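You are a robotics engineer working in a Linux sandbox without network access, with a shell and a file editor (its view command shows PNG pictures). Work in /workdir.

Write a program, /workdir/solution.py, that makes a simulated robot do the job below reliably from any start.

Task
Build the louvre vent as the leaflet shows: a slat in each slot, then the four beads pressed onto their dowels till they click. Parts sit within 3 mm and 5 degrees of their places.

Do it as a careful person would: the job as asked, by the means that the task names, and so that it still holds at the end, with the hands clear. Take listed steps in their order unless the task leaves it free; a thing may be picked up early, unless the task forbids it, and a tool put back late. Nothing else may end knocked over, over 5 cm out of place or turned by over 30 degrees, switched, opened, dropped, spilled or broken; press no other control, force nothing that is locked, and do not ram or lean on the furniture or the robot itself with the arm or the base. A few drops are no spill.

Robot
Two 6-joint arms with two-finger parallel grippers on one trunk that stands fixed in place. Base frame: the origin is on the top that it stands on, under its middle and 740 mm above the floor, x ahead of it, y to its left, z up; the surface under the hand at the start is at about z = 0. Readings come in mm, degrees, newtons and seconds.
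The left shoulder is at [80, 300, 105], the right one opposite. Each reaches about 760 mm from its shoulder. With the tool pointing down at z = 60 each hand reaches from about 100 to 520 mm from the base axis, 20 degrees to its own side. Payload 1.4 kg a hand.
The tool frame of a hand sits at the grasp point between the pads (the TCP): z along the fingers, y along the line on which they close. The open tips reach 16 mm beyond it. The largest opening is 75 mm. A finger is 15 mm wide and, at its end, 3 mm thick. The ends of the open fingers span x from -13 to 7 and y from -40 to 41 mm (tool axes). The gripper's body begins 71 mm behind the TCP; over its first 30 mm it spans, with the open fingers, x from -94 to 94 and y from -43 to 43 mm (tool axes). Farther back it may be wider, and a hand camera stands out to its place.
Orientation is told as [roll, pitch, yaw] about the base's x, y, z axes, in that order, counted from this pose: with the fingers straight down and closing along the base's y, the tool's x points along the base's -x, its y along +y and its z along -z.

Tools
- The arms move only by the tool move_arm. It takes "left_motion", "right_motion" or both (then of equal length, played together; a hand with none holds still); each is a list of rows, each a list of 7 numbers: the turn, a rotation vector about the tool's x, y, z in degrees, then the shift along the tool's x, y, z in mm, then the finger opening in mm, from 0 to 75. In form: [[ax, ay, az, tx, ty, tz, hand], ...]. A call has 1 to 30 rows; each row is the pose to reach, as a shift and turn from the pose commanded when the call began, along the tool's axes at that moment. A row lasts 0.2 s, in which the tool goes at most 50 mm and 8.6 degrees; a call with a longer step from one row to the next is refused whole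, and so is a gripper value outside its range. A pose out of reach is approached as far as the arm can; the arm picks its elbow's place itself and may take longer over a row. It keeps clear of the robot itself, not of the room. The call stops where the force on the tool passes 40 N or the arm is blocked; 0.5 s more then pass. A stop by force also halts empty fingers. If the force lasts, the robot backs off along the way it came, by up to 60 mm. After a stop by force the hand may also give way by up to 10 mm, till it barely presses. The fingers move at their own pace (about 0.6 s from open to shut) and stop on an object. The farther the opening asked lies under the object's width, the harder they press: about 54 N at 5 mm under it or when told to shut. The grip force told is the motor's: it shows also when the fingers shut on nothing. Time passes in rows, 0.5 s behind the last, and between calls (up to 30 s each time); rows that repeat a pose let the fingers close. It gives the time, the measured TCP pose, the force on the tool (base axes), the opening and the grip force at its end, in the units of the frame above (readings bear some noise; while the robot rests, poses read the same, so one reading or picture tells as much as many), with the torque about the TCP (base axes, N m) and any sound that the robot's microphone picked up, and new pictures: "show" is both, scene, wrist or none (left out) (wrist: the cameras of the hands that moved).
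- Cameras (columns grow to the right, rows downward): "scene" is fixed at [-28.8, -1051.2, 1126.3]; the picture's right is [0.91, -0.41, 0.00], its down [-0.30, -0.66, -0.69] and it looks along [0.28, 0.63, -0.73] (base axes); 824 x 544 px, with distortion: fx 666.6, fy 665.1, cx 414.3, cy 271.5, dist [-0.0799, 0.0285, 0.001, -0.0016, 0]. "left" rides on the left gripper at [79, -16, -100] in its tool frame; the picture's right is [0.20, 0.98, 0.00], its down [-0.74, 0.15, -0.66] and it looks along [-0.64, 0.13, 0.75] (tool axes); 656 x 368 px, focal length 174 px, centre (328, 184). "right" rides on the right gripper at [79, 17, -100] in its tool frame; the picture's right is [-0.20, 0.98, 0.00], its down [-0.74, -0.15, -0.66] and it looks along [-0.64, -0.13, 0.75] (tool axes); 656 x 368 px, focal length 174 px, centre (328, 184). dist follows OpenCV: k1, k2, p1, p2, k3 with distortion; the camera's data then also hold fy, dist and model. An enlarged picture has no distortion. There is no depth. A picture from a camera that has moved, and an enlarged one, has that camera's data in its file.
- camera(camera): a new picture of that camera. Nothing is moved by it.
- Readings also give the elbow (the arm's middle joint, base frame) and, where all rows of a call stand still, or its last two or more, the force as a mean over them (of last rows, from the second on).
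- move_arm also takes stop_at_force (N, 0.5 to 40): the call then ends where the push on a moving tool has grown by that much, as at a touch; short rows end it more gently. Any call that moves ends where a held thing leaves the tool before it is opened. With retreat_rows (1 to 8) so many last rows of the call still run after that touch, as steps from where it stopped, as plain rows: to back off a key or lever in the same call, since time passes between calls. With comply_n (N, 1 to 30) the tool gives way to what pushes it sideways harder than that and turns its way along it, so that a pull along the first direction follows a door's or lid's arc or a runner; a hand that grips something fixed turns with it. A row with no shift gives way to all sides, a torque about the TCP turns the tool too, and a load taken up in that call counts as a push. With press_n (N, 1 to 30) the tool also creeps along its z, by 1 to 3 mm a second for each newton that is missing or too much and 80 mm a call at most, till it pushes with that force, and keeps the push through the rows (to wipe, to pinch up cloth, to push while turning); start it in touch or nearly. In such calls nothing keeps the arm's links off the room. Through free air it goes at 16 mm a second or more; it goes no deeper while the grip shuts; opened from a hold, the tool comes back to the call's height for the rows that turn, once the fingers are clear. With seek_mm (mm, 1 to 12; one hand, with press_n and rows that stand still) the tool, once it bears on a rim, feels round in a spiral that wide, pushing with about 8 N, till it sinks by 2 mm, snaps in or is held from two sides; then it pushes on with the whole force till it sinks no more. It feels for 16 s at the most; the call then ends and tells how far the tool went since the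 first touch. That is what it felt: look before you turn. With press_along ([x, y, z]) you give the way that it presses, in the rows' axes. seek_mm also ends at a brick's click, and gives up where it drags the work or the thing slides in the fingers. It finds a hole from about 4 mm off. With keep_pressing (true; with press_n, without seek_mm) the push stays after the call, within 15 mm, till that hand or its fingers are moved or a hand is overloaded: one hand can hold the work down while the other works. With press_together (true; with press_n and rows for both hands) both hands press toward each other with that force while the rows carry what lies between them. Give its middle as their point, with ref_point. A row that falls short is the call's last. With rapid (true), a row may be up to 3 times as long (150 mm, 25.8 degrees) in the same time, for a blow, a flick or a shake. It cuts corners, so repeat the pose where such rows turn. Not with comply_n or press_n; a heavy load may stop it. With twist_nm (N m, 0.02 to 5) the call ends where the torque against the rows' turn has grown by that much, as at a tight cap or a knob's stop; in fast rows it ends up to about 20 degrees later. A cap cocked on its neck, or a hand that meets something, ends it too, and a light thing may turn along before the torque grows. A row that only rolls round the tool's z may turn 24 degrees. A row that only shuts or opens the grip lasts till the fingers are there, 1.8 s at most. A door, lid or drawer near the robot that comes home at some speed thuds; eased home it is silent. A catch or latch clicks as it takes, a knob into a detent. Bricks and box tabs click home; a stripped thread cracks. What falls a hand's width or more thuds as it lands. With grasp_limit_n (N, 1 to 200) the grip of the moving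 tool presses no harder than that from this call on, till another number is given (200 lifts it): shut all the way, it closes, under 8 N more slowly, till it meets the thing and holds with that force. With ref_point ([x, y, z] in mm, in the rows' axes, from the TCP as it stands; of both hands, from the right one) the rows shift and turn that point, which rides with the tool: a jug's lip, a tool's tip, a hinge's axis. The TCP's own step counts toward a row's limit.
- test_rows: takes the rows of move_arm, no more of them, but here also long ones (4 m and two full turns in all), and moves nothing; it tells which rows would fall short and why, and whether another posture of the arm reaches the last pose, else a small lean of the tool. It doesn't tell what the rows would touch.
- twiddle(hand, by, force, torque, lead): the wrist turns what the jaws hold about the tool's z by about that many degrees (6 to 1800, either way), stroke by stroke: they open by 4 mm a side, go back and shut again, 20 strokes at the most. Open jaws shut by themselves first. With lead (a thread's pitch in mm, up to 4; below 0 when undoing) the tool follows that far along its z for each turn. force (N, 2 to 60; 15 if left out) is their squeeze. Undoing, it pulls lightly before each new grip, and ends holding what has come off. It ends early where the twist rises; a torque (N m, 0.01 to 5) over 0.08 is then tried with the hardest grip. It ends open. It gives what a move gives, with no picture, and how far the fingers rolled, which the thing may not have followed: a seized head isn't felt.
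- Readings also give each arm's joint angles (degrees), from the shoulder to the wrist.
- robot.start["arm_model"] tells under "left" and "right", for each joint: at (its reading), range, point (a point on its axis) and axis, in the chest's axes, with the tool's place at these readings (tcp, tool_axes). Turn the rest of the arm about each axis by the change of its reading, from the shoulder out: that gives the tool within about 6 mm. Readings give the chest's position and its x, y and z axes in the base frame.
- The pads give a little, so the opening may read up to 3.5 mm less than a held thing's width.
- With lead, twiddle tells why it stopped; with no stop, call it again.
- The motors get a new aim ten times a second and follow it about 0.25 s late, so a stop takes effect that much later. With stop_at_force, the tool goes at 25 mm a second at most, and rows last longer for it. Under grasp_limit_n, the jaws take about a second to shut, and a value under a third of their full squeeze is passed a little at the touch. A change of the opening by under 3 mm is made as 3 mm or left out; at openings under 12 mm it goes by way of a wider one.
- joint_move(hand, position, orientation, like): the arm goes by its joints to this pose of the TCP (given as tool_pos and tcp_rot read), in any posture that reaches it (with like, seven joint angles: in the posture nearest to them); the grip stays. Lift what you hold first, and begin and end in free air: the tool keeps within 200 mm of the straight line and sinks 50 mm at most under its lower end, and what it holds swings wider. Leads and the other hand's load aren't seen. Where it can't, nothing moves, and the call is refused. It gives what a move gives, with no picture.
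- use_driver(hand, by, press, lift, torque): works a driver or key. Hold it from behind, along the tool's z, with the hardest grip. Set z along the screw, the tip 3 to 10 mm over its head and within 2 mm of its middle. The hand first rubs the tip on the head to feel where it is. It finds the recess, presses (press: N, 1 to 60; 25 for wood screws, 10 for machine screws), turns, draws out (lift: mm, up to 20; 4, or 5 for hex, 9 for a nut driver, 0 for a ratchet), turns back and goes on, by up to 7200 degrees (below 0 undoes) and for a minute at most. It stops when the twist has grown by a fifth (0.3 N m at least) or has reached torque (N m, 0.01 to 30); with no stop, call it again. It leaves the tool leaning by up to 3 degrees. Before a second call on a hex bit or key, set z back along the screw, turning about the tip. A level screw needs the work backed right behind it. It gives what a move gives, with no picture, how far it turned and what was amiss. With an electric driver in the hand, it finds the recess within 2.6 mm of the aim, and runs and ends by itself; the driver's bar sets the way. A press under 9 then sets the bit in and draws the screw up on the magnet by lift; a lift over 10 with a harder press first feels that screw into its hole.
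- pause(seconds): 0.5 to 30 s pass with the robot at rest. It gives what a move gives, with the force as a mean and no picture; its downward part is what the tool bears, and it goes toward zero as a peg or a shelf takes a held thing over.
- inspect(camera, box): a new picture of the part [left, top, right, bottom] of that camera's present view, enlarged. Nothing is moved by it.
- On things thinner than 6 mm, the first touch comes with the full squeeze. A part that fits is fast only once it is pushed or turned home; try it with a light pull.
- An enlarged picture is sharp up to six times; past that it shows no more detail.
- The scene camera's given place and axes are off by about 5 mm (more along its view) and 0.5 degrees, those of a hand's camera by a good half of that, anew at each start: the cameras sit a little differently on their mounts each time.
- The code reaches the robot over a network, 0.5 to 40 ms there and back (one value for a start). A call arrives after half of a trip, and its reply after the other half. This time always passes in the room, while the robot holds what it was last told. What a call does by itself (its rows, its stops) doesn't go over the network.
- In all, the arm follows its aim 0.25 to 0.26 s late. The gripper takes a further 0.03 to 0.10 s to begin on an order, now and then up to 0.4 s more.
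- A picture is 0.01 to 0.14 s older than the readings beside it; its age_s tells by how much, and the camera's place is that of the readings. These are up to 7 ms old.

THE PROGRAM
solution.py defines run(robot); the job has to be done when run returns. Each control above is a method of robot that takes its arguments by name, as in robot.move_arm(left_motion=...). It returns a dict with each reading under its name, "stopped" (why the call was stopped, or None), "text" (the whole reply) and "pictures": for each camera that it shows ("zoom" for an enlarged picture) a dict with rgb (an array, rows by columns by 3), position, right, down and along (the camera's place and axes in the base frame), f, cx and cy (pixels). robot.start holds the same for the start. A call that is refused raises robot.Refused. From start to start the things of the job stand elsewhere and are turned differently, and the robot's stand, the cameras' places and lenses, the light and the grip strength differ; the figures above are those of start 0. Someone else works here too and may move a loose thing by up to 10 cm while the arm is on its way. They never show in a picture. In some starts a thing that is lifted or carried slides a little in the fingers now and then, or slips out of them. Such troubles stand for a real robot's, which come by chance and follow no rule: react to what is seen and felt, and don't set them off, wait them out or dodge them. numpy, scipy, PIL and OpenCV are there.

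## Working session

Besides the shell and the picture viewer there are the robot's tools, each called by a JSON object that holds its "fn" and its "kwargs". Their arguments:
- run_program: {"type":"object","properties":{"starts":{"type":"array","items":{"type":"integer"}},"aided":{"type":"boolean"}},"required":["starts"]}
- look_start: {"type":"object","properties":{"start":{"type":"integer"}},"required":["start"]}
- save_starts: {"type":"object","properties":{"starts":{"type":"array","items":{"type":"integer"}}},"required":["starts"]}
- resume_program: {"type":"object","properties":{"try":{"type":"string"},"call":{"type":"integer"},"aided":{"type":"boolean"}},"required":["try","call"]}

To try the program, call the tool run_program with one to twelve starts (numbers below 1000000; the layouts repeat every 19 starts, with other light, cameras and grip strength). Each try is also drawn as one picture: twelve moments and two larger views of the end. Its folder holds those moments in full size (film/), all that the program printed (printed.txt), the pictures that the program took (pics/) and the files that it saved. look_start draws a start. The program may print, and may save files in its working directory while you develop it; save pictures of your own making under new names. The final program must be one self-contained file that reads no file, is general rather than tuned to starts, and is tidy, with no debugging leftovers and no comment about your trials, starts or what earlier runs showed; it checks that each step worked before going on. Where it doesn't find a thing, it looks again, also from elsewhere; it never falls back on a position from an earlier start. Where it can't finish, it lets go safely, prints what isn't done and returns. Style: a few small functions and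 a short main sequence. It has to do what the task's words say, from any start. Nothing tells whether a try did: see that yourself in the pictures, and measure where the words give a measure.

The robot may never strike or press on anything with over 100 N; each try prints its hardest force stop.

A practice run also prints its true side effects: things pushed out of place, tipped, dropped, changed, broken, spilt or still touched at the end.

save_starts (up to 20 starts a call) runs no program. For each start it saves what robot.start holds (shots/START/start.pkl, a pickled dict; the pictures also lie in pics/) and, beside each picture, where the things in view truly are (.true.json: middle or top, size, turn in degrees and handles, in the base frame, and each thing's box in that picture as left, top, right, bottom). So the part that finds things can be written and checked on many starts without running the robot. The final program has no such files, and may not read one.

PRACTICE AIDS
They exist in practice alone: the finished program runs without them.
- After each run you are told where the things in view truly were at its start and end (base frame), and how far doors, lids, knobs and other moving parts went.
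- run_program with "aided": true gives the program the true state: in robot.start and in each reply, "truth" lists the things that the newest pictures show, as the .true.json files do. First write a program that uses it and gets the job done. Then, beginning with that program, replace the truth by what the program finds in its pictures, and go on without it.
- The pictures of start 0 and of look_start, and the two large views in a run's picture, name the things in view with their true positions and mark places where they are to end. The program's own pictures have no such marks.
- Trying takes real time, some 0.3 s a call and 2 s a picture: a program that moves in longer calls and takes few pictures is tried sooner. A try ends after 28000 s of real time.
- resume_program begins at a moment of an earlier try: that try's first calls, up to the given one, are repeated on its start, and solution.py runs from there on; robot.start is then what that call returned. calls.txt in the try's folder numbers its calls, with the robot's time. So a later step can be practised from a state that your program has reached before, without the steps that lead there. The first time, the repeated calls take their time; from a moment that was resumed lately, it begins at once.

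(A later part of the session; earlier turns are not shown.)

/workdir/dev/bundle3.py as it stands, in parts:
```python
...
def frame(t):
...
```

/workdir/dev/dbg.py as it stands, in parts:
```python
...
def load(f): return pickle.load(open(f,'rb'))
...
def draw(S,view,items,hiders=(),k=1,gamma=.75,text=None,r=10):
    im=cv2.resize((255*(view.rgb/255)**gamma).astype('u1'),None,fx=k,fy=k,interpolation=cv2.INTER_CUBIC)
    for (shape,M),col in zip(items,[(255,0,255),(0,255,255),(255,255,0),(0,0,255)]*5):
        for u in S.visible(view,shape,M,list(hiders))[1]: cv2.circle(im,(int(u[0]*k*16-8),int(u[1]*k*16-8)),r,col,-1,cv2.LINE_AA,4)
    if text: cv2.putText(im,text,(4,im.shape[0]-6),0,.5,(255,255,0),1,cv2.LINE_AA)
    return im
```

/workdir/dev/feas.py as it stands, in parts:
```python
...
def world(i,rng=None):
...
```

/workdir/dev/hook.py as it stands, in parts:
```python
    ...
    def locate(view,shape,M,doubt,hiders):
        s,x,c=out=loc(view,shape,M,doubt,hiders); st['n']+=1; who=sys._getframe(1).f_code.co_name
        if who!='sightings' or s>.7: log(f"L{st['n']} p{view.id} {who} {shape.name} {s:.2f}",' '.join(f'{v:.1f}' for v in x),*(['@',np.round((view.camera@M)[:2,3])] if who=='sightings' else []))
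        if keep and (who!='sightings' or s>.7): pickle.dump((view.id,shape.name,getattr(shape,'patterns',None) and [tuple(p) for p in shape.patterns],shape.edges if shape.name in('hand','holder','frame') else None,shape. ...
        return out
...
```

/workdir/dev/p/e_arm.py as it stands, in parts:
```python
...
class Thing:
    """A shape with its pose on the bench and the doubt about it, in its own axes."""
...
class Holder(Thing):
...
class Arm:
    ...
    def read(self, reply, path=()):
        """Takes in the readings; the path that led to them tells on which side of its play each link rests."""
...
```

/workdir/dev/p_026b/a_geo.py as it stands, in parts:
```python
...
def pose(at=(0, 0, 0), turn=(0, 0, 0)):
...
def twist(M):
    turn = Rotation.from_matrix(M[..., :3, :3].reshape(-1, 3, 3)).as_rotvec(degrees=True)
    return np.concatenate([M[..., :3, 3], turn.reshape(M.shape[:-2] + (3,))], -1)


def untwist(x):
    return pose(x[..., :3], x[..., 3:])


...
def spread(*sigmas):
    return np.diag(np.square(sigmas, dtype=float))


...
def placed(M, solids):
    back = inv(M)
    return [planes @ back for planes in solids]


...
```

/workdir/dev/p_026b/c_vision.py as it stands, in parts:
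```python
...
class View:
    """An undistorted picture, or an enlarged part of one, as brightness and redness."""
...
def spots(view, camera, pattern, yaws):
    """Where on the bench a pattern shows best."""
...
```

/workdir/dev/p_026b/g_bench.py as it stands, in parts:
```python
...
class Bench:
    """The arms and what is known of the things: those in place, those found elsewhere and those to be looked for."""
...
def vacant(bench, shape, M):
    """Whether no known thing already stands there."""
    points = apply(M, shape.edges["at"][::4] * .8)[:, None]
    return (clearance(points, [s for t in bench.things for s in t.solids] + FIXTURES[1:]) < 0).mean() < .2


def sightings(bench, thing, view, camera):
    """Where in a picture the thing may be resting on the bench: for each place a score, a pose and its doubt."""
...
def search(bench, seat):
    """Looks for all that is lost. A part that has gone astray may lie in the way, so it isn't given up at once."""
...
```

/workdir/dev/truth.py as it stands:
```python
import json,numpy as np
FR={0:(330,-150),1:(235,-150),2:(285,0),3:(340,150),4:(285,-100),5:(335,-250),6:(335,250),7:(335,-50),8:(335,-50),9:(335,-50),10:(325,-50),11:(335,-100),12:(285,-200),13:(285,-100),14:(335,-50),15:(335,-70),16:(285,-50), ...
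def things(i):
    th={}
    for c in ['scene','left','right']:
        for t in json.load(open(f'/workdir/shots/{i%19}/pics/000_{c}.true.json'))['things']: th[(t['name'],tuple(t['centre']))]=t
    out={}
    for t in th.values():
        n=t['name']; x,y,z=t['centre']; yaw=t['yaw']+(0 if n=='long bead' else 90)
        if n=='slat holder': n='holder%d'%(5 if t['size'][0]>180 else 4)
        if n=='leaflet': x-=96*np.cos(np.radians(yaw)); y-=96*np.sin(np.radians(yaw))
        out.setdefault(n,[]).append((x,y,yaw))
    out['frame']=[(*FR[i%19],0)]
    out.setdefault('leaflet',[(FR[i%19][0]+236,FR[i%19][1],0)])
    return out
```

View /workdir/v/a.png

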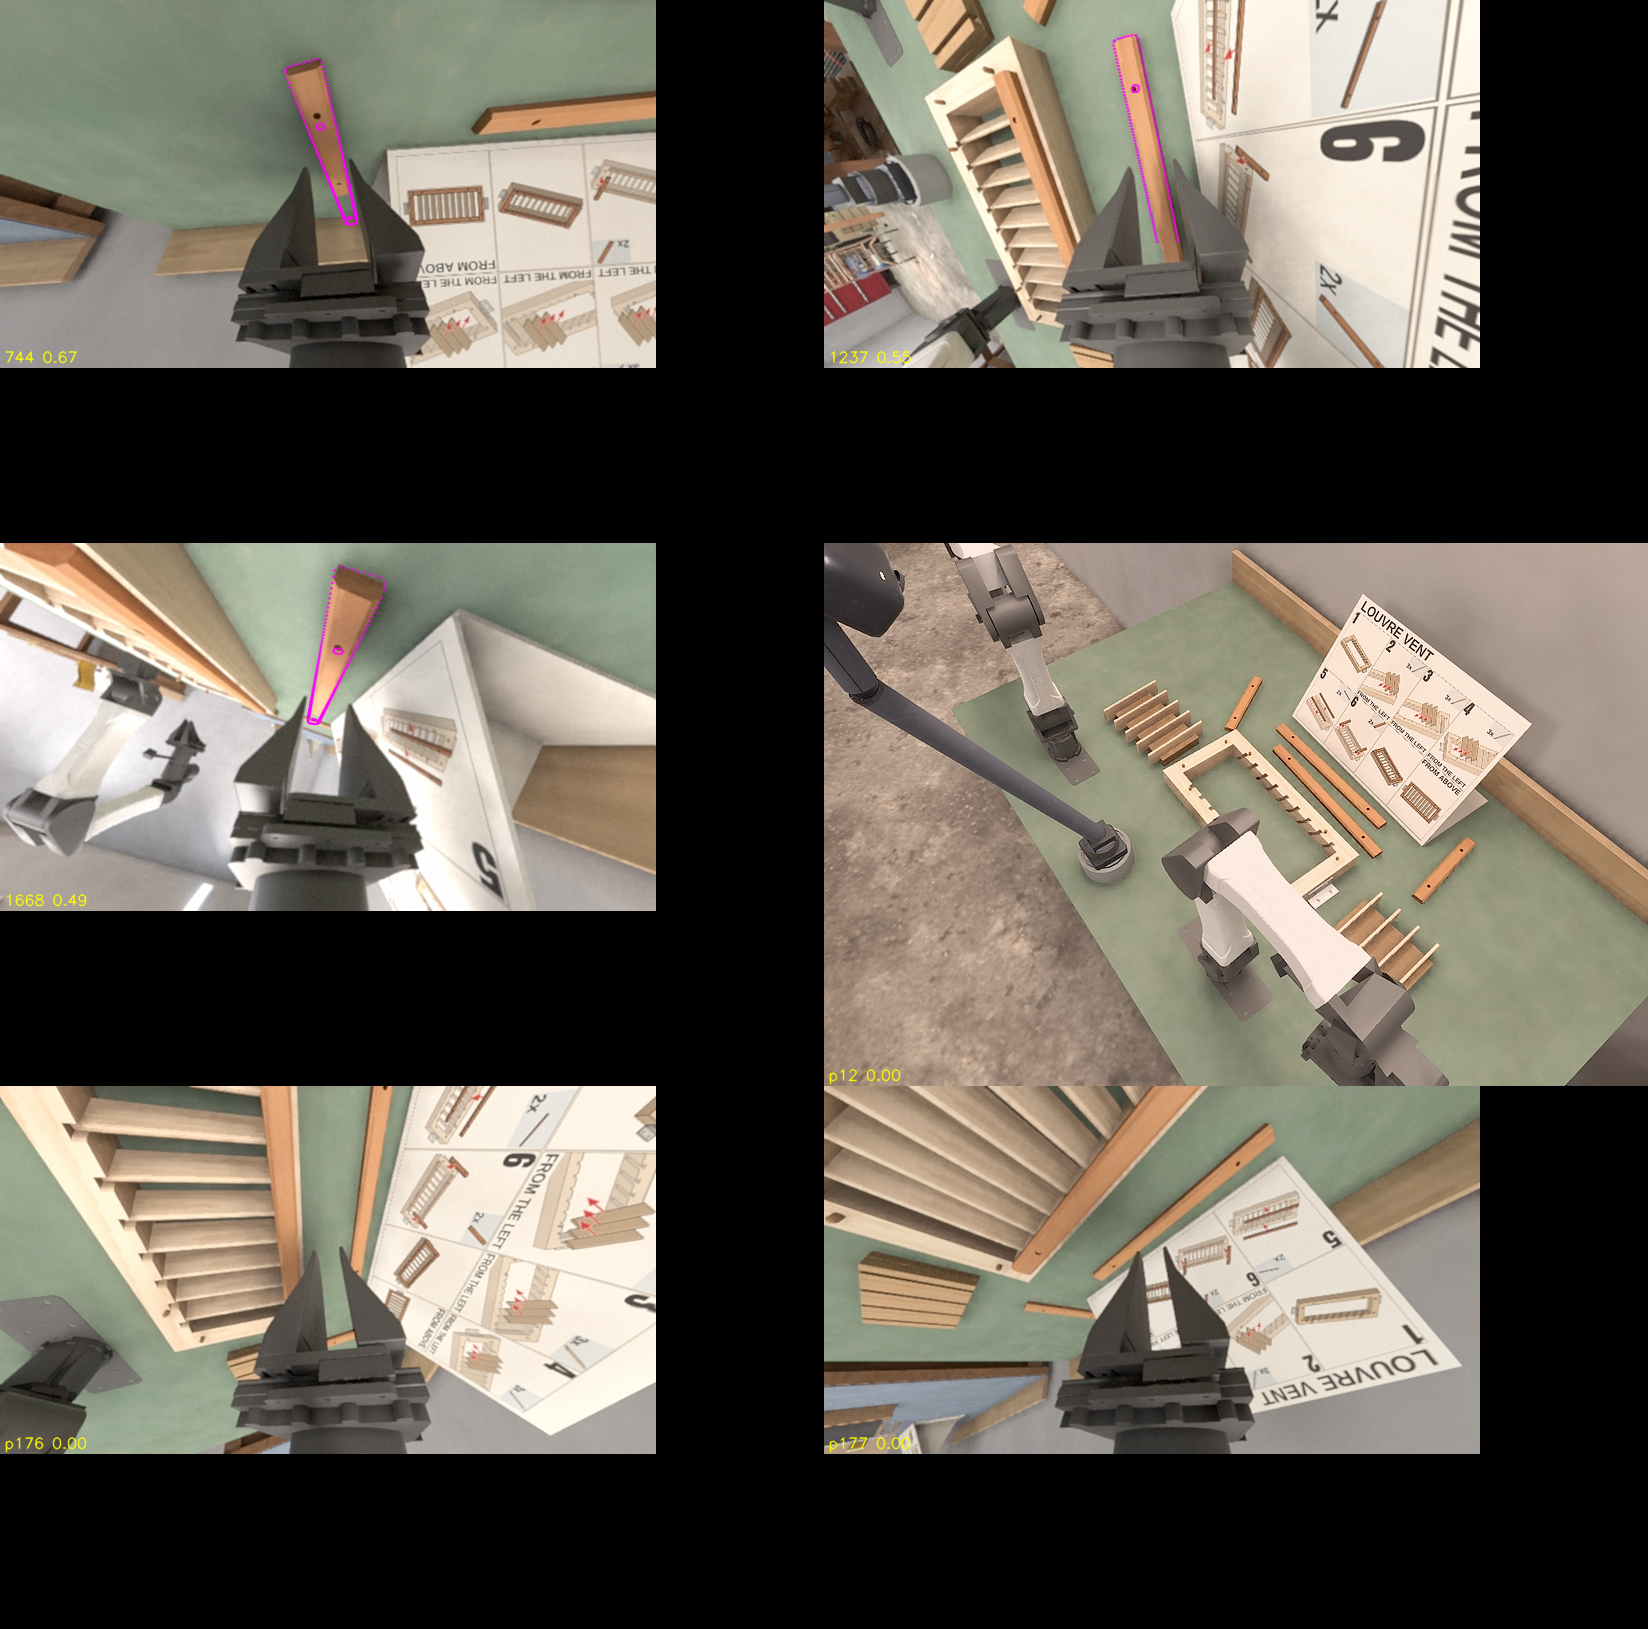

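```bash
cd /workdir/dev; awk '/FOUND/{exit} /> overview/' ../runs/030_start75/log.txt | cut -c1-60 | tr '\n' ';'; cat > t32.py <<'EOF'
from feas import *
import show,re
cv2.setNumThreads(1)
run=sys.argv[1]; L=open(f'/workdir/runs/{run}/log.txt').read()
F=eval(re.search(r'FOUND (\[.*\]) \[',L)[1]); P=lambda t,z=0: pose((t[0],t[1],z),(0,0,t[2]))
b=Bench(Rb); b.fixed=[Thing(LEAFLET,P(F[0][1])),Thing(FRAME,P(F[1][1]))]
p=load(f'/workdir/runs/{run}/ov/p{sys.argv[2]}.pkl'); v=View({**p,'rgb':cv2.imdecode(p['rgb'],1)})
t=Thing(LONG_BEAD); print([twist(M)[[0,1,5]].round().tolist() for M in spots(v,v.camera,LONG_BEAD.patterns[0],np.arange(-90,90,2.5))][:12])
f=sorted(sightings(b,t,v,v.camera),key=lambda s:-s[0])
for s,M,_ in f: print(round(s,2),twist(M).round(1))
im=draw(S,v,[(LONG_BEAD,inv(v.camera)@M) for s,M,_ in f[:2]],k=5,r=16)
cv2.imwrite('/workdir/v/a.png',im[5*160:5*370,5*390:5*680,::-1])
EOF
python3 t32.py 030_start75 12
```

```text
c6  > overview t18;c23  > overview t87;c26  > overview [290.0,-443.4] t137;c29  > overview 250 -600 t200;c32  > overview 250 600 t233;c36  > overview 300 -120 t265;c41  > overview [437.6,-141.2] t296;c44  > overview [583.2,-394.7] t320;c47  > overview 300 120 t344;c52  > overview 480 -400 t379;c57  > overview 480 400 t405;c61  > overview 300 380 t428;c64  > overview 480 120 t454;[[434.0, -141.0, 88.0], [485.0, -99.0, -90.0], [437.0, -414.0, 7.0], [431.0, -261.0, -90.0], [404.0, 138.0, 30.0], [485.0, 33.0, -90.0], [581.0, -396.0, 7.0], [437.0, 6.0, -90.0], [527.0, 210.0, 30.0], [482.0, -255.0, -90.0], [488.0, -408.0, 7.0], [521.0, -402.0, 7.0]]
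0.52 [484.4 -99.1   6.   -0.   -0.  -90.3]
0.51 [ 434.2 -141.3    6.     0.     0.    87.6]
0.46 [ 438.  -414.     6.     0.     0.     7.5]
0.27 [ 431.7 -261.6    6.    -0.    -0.   -91. ]
0.15 [438.5   5.9   6.   -0.   -0.  -90.1]
0.11 [ 581.4 -395.     6.     0.     0.     7.5]
0.1 [484.9  32.6   6.   -0.   -0.  -90.3]
```

View /workdir/v/a.png

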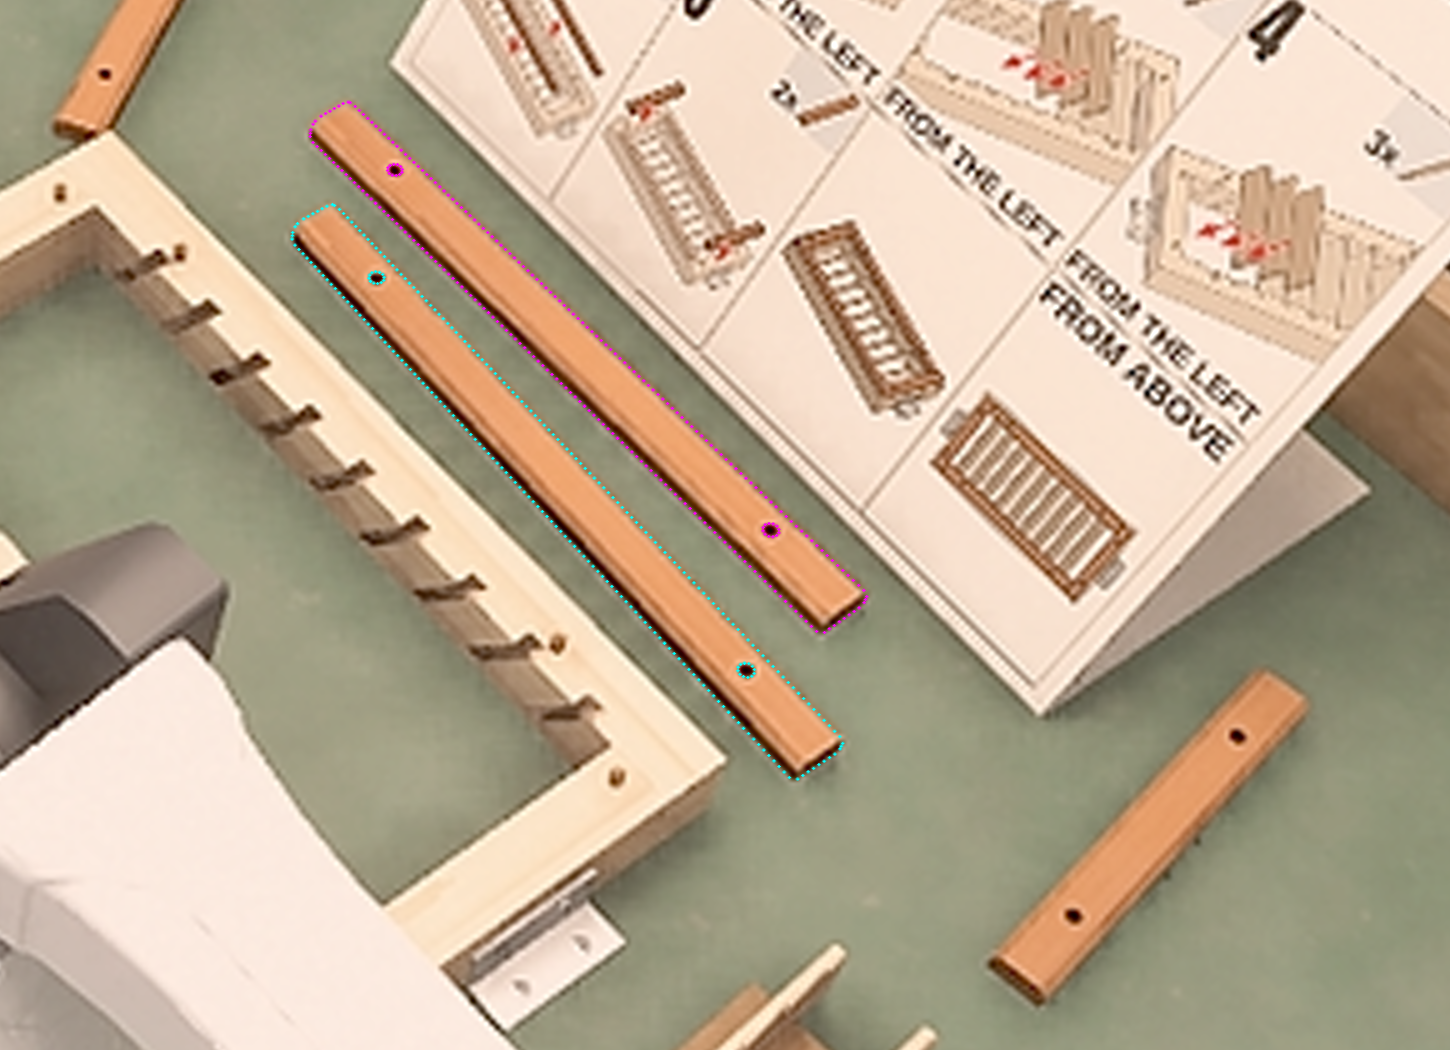

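```bash
cd /workdir/dev; python3 show.py 030_start75 115 143 148 157 172 p21; cp ../v/a.png ../v/b.png; python3 show.py 030_start77 95 150 178 673
```

```text
(no output)
```

View /workdir/v/b.png

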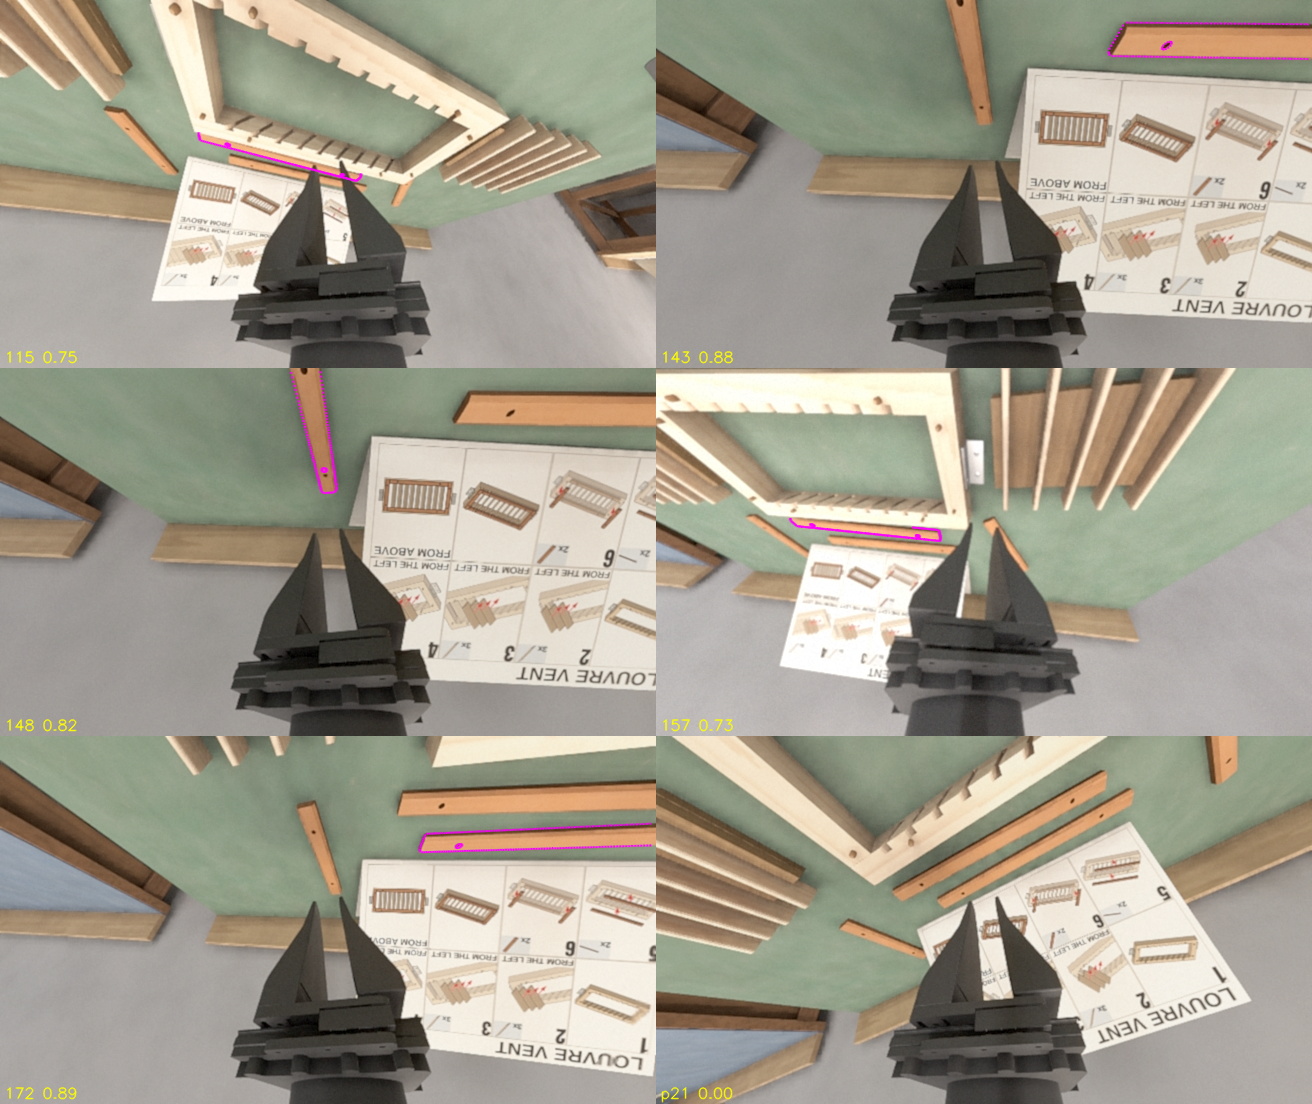

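View /workdir/v/a.png

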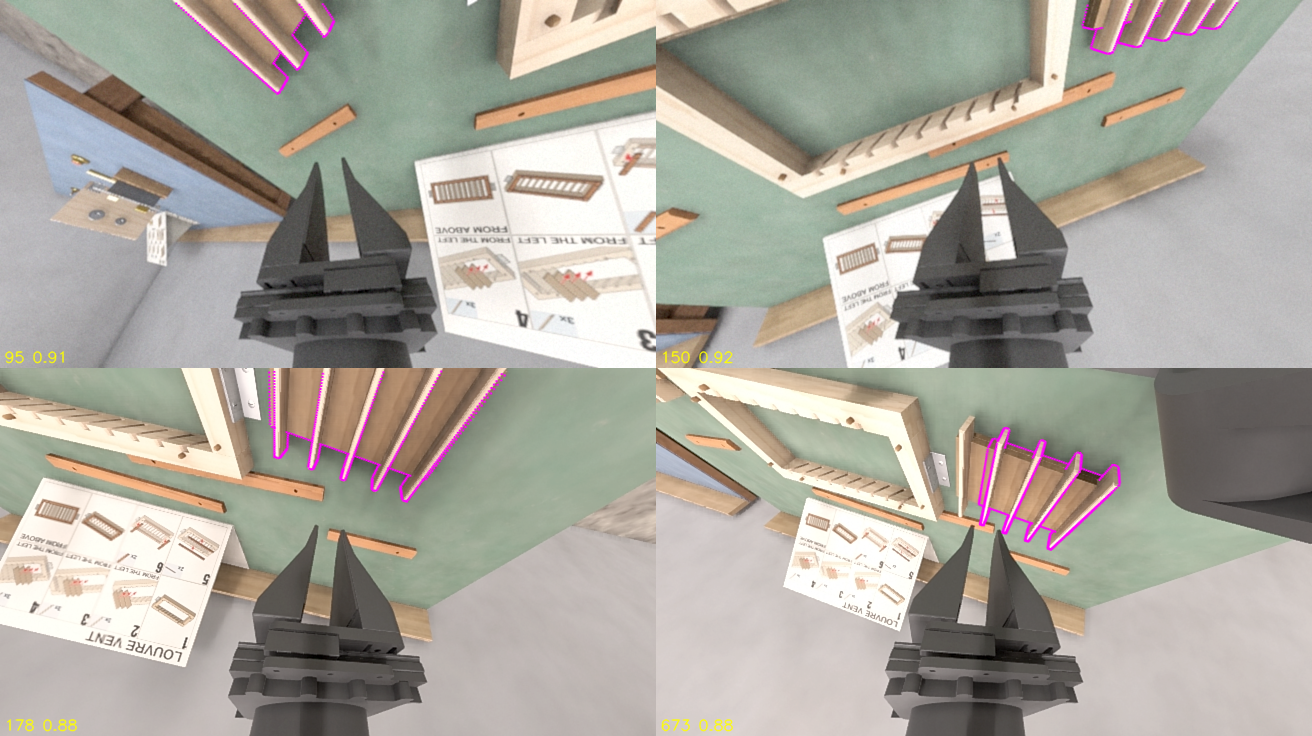

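```bash
cd /workdir/dev; cat > /tmp/e.py <<'EOF'
from feas import *
run='030_start75'
p=load(f'/workdir/runs/{run}/ov/p21.pkl'); v=View({**p,'rgb':cv2.imdecode(p['rgb'],1)})
fr=Thing(FRAME,pose((287,-98,0)))
M=inv(v.camera)@fr.pose; best=max((locate(v,FRAME,M,spread(15,15,15,3,3,3),[]) for _ in range(3)),key=lambda f:f[0]); cam=fr.pose@inv(M@untwist(best[1])); print(best[:2])
b=Bench(Rb); b.fixed=[fr,Thing(LEAFLET,pose((526,-130,0),(0,0,-2)))]
f=sorted(sightings(b,Thing(LONG_BEAD),v,cam),key=lambda s:-s[0])
for s,M,_ in f: print(round(s,2),twist(M).round(1))
its=[]
for s,M,_ in f[:2]:
    s,x,_=locate(v,LONG_BEAD,inv(cam)@M,spread(3,3,3,.4,.4,1.5),[]); its.append((LONG_BEAD,inv(cam)@M@untwist(x))); print(s)
im=draw(S,v,its,k=5,r=16,gamma=1)
cv2.imwrite('/workdir/v/a.png',im[5*20:5*190,5*220:5*500,::-1])
EOF
PYTHONPATH=.:$PYTHONPATH python3 /tmp/e.py
```

```text
(np.float64(0.9300686281520085), array([ 1.49,  9.33, 10.08,  2.03,  0.99, -2.83]))
0.64 [485.4 -98.2   6.   -0.   -0.  -90. ]
0.58 [ 435.3 -140.7    6.     0.     0.    88. ]
0.56 [ 585.9 -392.5    6.     0.     0.     7.7]
0.25 [ 485.8 -253.4    6.    -0.    -0.   -90.7]
0.23 [ 433.5 -260.3    6.    -0.    -0.   -91.1]
0.05 [485.   24.    6.    0.    0.  -89.5]
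0.04 [ 436.4 -411.3    6.     0.     0.     5. ]
0.6383709570032052
0.5870194825765268
```

View /workdir/v/a.png

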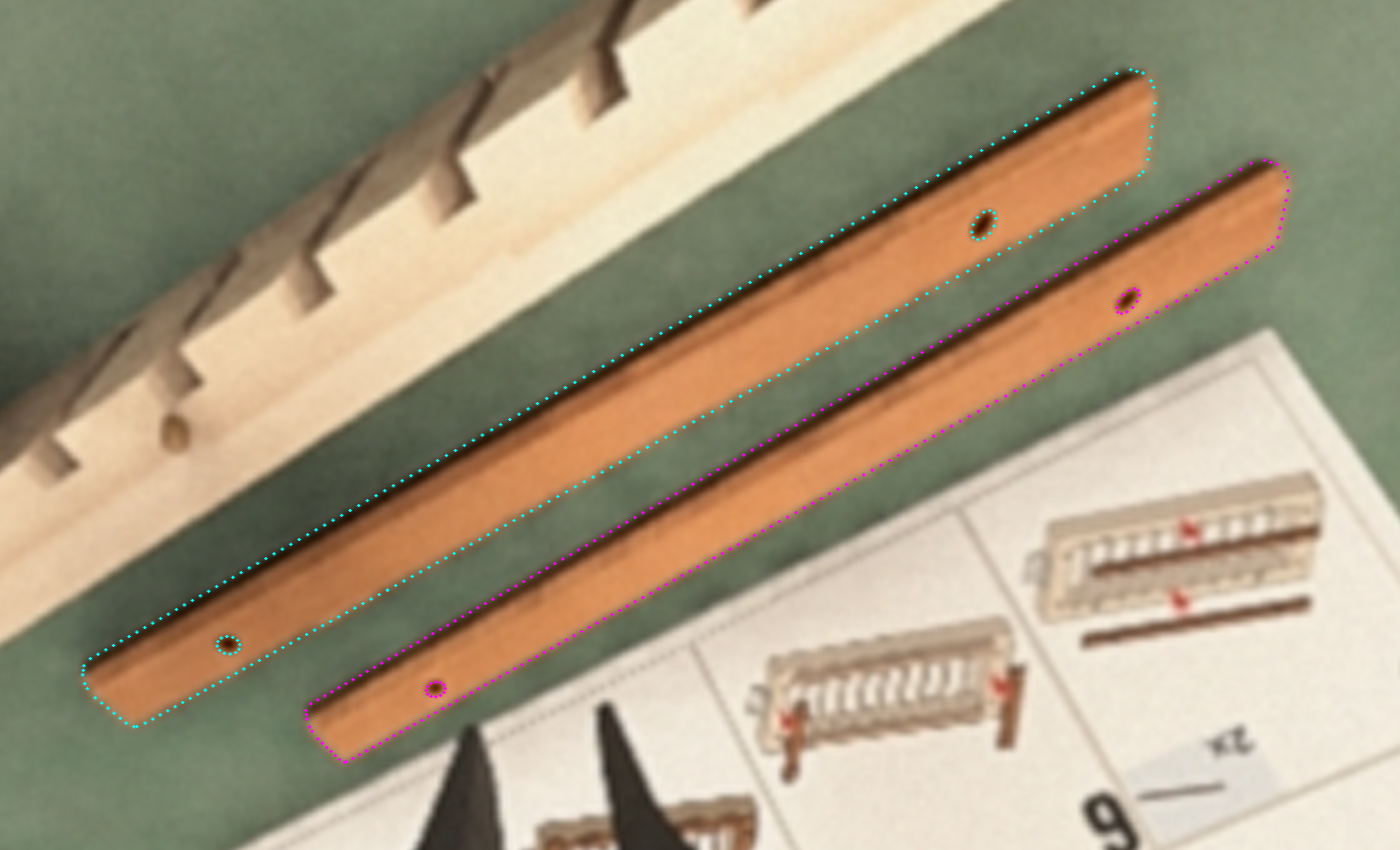

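```bash
cd /workdir/dev; cp -r p p_030; cat > sset.py <<'EOF'
"""Collects survey candidates (picture, model, pose, hiders, true?) from logged runs."""
from feas import *
import re
cv2.setNumThreads(1)
def pic(run,i):
    p=load(f'/workdir/runs/{run}/ov/p{i}.pkl'); return View({**p,'rgb':cv2.imdecode(p['rgb'],1)})
out=[]
for run in sys.argv[2:]:
    L=open(f'/workdir/runs/{run}/log.txt').read(); i=int(run.split('start')[1]); head,tail=L.split('FOUND',1)
    F=eval(re.search(r' (\[.*\]) \[',tail)[1]); P=lambda t,z=0: pose((t[0],t[1],z),(0,0,t[2]))
    first=int(re.findall(r'p(\d+) see frame',head)[-1])+1; last=int(re.search(r' p(\d+) see',tail)[1])
    w=world(i); fr=Thing(FRAME,P(dict(F[:2])['frame'])); T=fr.pose@inv(w.frame.pose)
    true=w.loose
    for t in true: t.pose=T@t.pose
    fixed=[fr,Thing(LEAFLET,P(F[0][1]))]
    for k in range(first,last):
        v=pic(run,k); cam=v.camera
        if v.size[0]>700:
            if k>first: continue
        else:
            M=inv(cam)@fr.pose; best=max((locate(v,FRAME,M,spread(15,15,15,3,3,3),[]) for _ in range(2)),key=lambda f:f[0])
            if best[0]<.7: continue
            cam=fr.pose@inv(M@untwist(best[1]))
        for name,t,n in (('h5',Holder(5),0),('h4',Holder(4),1),('long',Thing(LONG_BEAD),2),('short',Thing(SHORT_BEAD),4)):
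            w.fixed,w.loose=fixed,true[:n]; hiders=placed(inv(cam),[s for u in w.things for s in u.solids])
            for pat in t.shape.patterns:
                for M in [M for M in spots(v,cam,pat,np.arange(-90,90,2.5)) if vacant(w,t.shape,M@pat.rest)][:5]:
                    d=[norm((M-u.pose)[:2,3]) if u.shape is t.shape and abs((inv(M)@u.pose)[0,0])>.98 else 999 for u in true]
                    out.append((run,k,name,cam,M,pat.rest,hiders,int(np.argmin(d)),min(d)))
    print(run,len(out),len(true),flush=True)
pickle.dump(out,open(sys.argv[1],'wb'))
EOF
R=$(cd ../runs; ls -d 026* 030*); python3 sset.py /tmp/s1.pkl $(echo "$R" | head -12) > /tmp/s1.txt & python3 sset.py /tmp/s2.pkl $(echo "$R" | tail -12); wait; cat /tmp/s1.txt | tr '\n' ';'
```

```text
030_start61 240 6
030_start68 360 6
030_start69 450 6
030_start71 690 6
030_start72 981 6
030_start73 1099 6
030_start74 1397 6
030_start75 1664 6
030_start76 1989 6
030_start77 2229 6
030_start79 2551 6
030_start84 2843 6
026_start56 298 6;026_start57 353 6;026_start58 652 6;026_start59 682 6;026_start60 802 6;026_start62 1067 6;026_start63 1335 6;026_start64 1514 6;026_start65 1632 6;026_start66 1865 6;026_start67 1895 6;026_start70 2045 6;
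```

```bash
cd /workdir/dev; wc -l p/*.py; cat p/a_geo.py p/b_shapes.py
```

```text
  104 p/a_geo.py
  146 p/b_shapes.py
  223 p/c_vision.py
   39 p/d_kin.py
  192 p/e_arm.py
  221 p/f_plan.py
  176 p/g_bench.py
  219 p/h_skills.py
  122 p/i_main.py
 1442 total
"""Builds the louvre vent: nine slats into the frame's slots, then four beads onto their dowels.

Lengths are mm and angles degrees. A pose is a 4x4 matrix; a twist is a shift and a rotation vector.
Things are found and followed by fitting models of their edges to the pictures.
"""
import collections
import contextlib
import copy
import functools
import itertools

import cv2
import numpy as np
from scipy.spatial import ConvexHull
from scipy.spatial.transform import Rotation

EX, EY, EZ = np.eye(3)
inv, norm = np.linalg.inv, np.linalg.norm


class Trouble(Exception):
    """A step that did not work out."""


class NoGrip(Trouble):
    """No hand can take a part where it lies."""


class Lost(Trouble):
    """A thing is no longer where it was thought to be."""

    def __init__(self, thing, how):
        super().__init__(f"the {thing.shape.name} {how}")
        self.thing = thing


# ---------------------------------------------------------------- geometry

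def pose(at=(0, 0, 0), turn=(0, 0, 0)):
    at, w = np.broadcast_arrays(np.asarray(at, float), np.radians(turn))
    angle, K = norm(w, axis=-1)[..., None, None] / np.pi, np.cross(np.eye(3), w[..., None, :])
    M = np.zeros(at.shape[:-1] + (4, 4))
    M[..., :3, :3] = np.eye(3) + np.sinc(angle) * K + np.sinc(angle / 2) ** 2 / 2 * K @ K
    M[..., :3, 3], M[..., 3, 3] = at, 1
    return M


def about(axis, angle):
    return pose(turn=np.multiply.outer(angle, axis))


def along(axis, distance):
    return pose(np.multiply.outer(distance, axis))


def twist(M):
    turn = Rotation.from_matrix(M[..., :3, :3].reshape(-1, 3, 3)).as_rotvec(degrees=True)
    return np.concatenate([M[..., :3, 3], turn.reshape(M.shape[:-2] + (3,))], -1)


def untwist(x):
    return pose(x[..., :3], x[..., 3:])


def carried(M):
    """The matrix that takes a small twist from the axes M into those that M is given in."""
    R = M[:3, :3]
    return np.block([[R, np.radians(np.cross(M[:3, 3], R.T).T)], [0 * R, R]])


def spread(*sigmas):
    return np.diag(np.square(sigmas, dtype=float))


def turned(M, X):
    return np.asarray(X, float) @ np.swapaxes(M[..., :3, :3], -1, -2)


def apply(M, X):
    return turned(M, X) + (M[..., None, :3, 3] if np.ndim(X) > 1 else M[..., :3, 3])


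def unit(v):
    return v / (norm(v, axis=-1, keepdims=True) + 1e-12)


def grid(*axes):
    return np.array(list(itertools.product(*axes)), float)


def solid(points):
    """A convex body as the planes that bound it."""
    return np.unique(ConvexHull(points).equations.round(5), axis=0)


def placed(M, solids):
    back = inv(M)
    return [planes @ back for planes in solids]


def clearance(points, solids):
    """How far each set of points stays from the solids."""
    return np.min([(points @ s[:, :3].T + s[:, 3]).max(-1).min(-1) for s in solids], axis=0)


# ---------------------------------------------------------------- the parts

# How an edge shows: the weights of brightness and redness inside against outside, and whether the sign is known.
BRIGHTER, DARKER, REDDER, ORANGE, TOP, ANY = (1, 0, 1), (-1, 0, 1), (0, 2.5, 1), (0, .45, 1), (1, 1, 1), (.45, 2.5, 0)
EDGE = np.dtype([(k, float, 3) for k in ("at", "way", "out", "face", "back", "cue")] + [("length", float), ("weight", float)])
SIDES = (-1, 1)
# A shape's pose as it rests on the bench, the level bars that it then shows (middle x, y, half length, half width),
# and how closely these tell its place.
Pattern = collections.namedtuple("Pattern", "rest level cue bars slack", defaults=[3])


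class Shape:
    """Points on a thing's visible edges, the convex bodies that it fills, and the patterns that it makes from above."""

    def __init__(self, name, *patterns, sure=.85):
        self.name, self.patterns, self.edges, self.solids = name, patterns, np.zeros(0, EDGE), []
        self.sure = sure  # the share of its edges that has to fit to rule out a look-alike

    def edge(self, a, b, out, face, cue, back=None, step=3, weight=1):
        """An edge of a face; with the face behind it given, it counts only where it is an outline."""
        a, b = np.array([a, b], float)
        length = norm(b - a)
        new = np.zeros(int(np.ceil(length / step)), EDGE)
        new["at"] = (a + b) / 2 + np.outer((np.arange(len(new)) + .5) / len(new) - .5, b - a) * max(.6, 1 - 1.6 / length)
        new["way"], new["out"], new["face"], new["cue"] = (b - a) / length, out, face, cue
        new["back"], new["length"], new["weight"] = -np.array(face) if back is None else back, length / len(new), weight
        self.edges = np.concatenate([self.edges, new])

    def hull(self, points, cue, step=3):
        """A convex body, seen by its outline. Short edges count more, as they alone tell where a bar ends."""
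        hull = ConvexHull(points)
        for i, k in np.ndindex(hull.neighbors.shape):
            face, back = hull.equations[[i, hull.neighbors[i, k]], :3]
            if i < hull.neighbors[i, k] and face @ back < .999:
                a, b = np.delete(points[hull.simplices[i]], k, 0)
                self.edge(a, b, face + back, face, cue, back, step, 1 if norm(a - b) > 50 else 2.5)
        self.solids.append(solid(points))
        return self

    def plus(self, other, M):
        """This shape with another one built in at M."""
        both, new = copy.copy(self), other.edges.copy()
        new["at"] = apply(M, new["at"])
        for name in ("way", "out", "face", "back"):
            new[name] = turned(M, new[name])
        both.edges, both.solids = np.concatenate([self.edges, new]), self.solids + placed(M, other.solids)
        return both


SLANT, FRAME_TOP, SLOT_YS = 35, 40, -147.6 + 34 * np.arange(9)
DOWELS = [(x * 76.5, y * 120) for x in SIDES for y in SIDES] + [(x * 55, y * 177) for x in SIDES for y in SIDES]


def frame_shape():
    z, run = FRAME_TOP, np.tan(np.radians(SLANT))
    shape = Shape("frame", Pattern(pose(), z, TOP, [(0, 0, 95, 195), (0, 0, -65, 165)]), sure=.6)
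    for s in SIDES:
        shape.edge((s * 95, -195, z), (s * 95, 195, z), s * EX, EZ, TOP)
        shape.edge((s * 95, -195, 0), (s * 95, 195, 0), -EZ, s * EX, REDDER, step=6)
        shape.edge((s * 65, -165, 0), (s * 65, 165, 0), -EZ, -s * EX, REDDER, step=6)
        shape.edge((-65, s * 165, z), (65, s * 165, z), -s * EY, EZ, TOP)
        shape.edge((-65, s * 165, 0), (65, s * 165, 0), -EZ, -s * EY, REDDER, step=6)
        for a, b in zip(np.r_[-165, SLOT_YS + 5.4], np.r_[SLOT_YS - 7, 165]):
            shape.edge((s * 65, a, z), (s * 65, b, z), -s * EX, EZ, TOP)
        for y in SLOT_YS:
            shape.edge((s * 73, y - 4, z), (s * 73, y + 5.4, z), -s * EX, EZ, BRIGHTER)
            shape.edge((s * 65, y + 5.4, z), (s * 73, y + 5.4, z), -EY, EZ, BRIGHTER)
            for k in SIDES:
                shape.edge(*[(s * 65, y + k * 4.14 + d * run, z - d) for d in (6, 31)], -k * EY, -s * EX, BRIGHTER, step=4)
        for k in SIDES:
            shape.edge((k * 95, s * 195, z), (k * 38, s * 195, z), s * EY, EZ, TOP)
            shape.edge((k * 95, s * 195, 0), (k * 45, s * 195, 0), -EZ, s * EY, REDDER, step=6)
        shape.solids += [solid(grid((s * 65, s * 95), (-195, 195), (0, z))), solid(grid((-95, 95), (s * 165, s * 195), (0, z)))]
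    for x, y in DOWELS:
        shape.solids.append(solid(grid((x - 2.5, x + 2.5), (y - 2.5, y + 2.5), (z, z + 10))))
        for angle in range(0, 360, 20):
            back, out, face = turned(about(EZ, [angle - 10, angle, angle + 10]), EX)
            shape.edge((x, y, z + 1) + 3.05 * out, (x, y, z + 6.5) + 3.05 * out, out, face, DARKER, back, step=2)
    return shape


def slat_shape():
    corner = np.array([(72.5, 3, 15), (70.75, 2.43, 16.75), (69.6, .93, 17.9)])
    shape = Shape("slat", Pattern(pose((0, 0, 3), (90, 0, 0)), 4, TOP, [(0, 0, 72, 18)]))
    shape.hull((grid(SIDES, SIDES, SIDES)[:, None] * corner).reshape(-1, 3), ANY, step=2)
    shape.half, shape.offsets, shape.alike = np.array([72.5, 3, 18]), (0, 15, 30, 45, -20, -40), pose(turn=np.eye(4, 3, -1) * 180)
    return shape


def bead_shape(name, half, hole, offsets):
    ends = (-half, half)
    shape = Shape(name, Pattern(pose((0, 0, 6)), 7, ORANGE, [(0, 0, half, 12)]))
    shape.hull(np.r_[grid(ends, (-12, 12), (-6, 2.4)), grid(ends, (-8.5, 8.5), [6])], ORANGE)
    for x, z, angle in grid((-hole, hole), (-6, 6), range(0, 360, 30)):
        out, way = turned(about(EZ, angle), [EX, EY])
        rim = (x, 0, z) + 3.3 * out
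        shape.edge(rim - .8 * way, rim + .8 * way, -out, EZ, BRIGHTER, weight=2.5)
    shape.half, shape.offsets, shape.alike = np.array([half, 12, 6]), offsets, about(EZ, [0, 180])
    return shape


@functools.cache
def holder_shape(half, places):
    """A holder's block, with slats standing at these places along it."""
    patterns = Pattern(pose(), 46, TOP, [(0, y, 72, 3) for y in places]), Pattern(pose(), 14, REDDER, [(0, 0, 50, half)])
    shape = Shape("holder", *(pattern for pattern in patterns if pattern.bars))
    shape.hull(grid((-50, 50), (-half, half), (0, 22)), REDDER)
    for y in places:
        shape = shape.plus(SLAT, pose((0, y, 28)))
    return shape


def leaflet_shape():
    shape = Shape("leaflet", Pattern(pose(), 0, BRIGHTER, [(40, 0, 40, 210)], 40), sure=.68)
    corners = np.array([(0, -210, 1), (0, 210, 1), (153, 210, 265), (153, -210, 265)], float)
    face = unit(np.cross(corners[2] - corners[1], EY))
    for a, b in zip(corners, np.roll(corners, -1, 0)):
        shape.edge(a, b, (a + b) / 2 - corners.mean(0), face, BRIGHTER, step=6)
    shape.solids.append(solid(np.r_[corners, corners * (1.25, 1, 0)]))
    return shape


@functools.cache
def hand_shape(opening):
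    """The fingers' outlines and the gripper's bodies, in the tool's axes."""
    shape, slope = Shape("hand"), unit(EZ - EX)
    for s in SIDES:
        def at(*points):
            return (np.array(points) + opening / 2 * EY) * (1, s, 1)
        shape.edge(*at((7, 3.35, 13), (7, 6.4, -4)), s * EY, EX, DARKER, step=2)
        shape.edge(*at((7, 8.05, -12), (7.15, 21.4, -44)), s * EY, EX, DARKER)
        shape.edge(*at((7, -.65, 13), (7.15, 2.8, -44)), EX - s * EY, EX, DARKER, -s * EY)
        shape.edge(*at((-6.3, -.4, 13), (-37.1, 1.4, -20)), -EX - s * EY, -s * EY, DARKER, slope)
        shape.edge(*at((7, .4, 16), (7, 2.2, 16)), EZ, EX, DARKER, step=.6)
        for part in (FINGER[:2], FINGER[1:]):
            shape.solids.append(solid(at(*np.concatenate([grid((back, 7), (0, out), [z]) for z, back, out in part]))))
    shape.solids.append(solid(grid((-94, 12), np.multiply(SIDES, max(48, opening / 2 + 28)), (-56, -200))))
    return shape


FINGER = (16, -5, 2.8), (-8, -28, 7), (-56, -80, 26)  # sections: z, the back edge's x, the thickness
FRAME, SLAT, LEAFLET = frame_shape(), slat_shape(), leaflet_shape()
LONG_BEAD = bead_shape("long bead", 164.5, 120, (45, 65, 85, 105, 130))
SHORT_BEAD = bead_shape("short bead", 88.5, 55, (0, -20, 20, 40, 65))
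```

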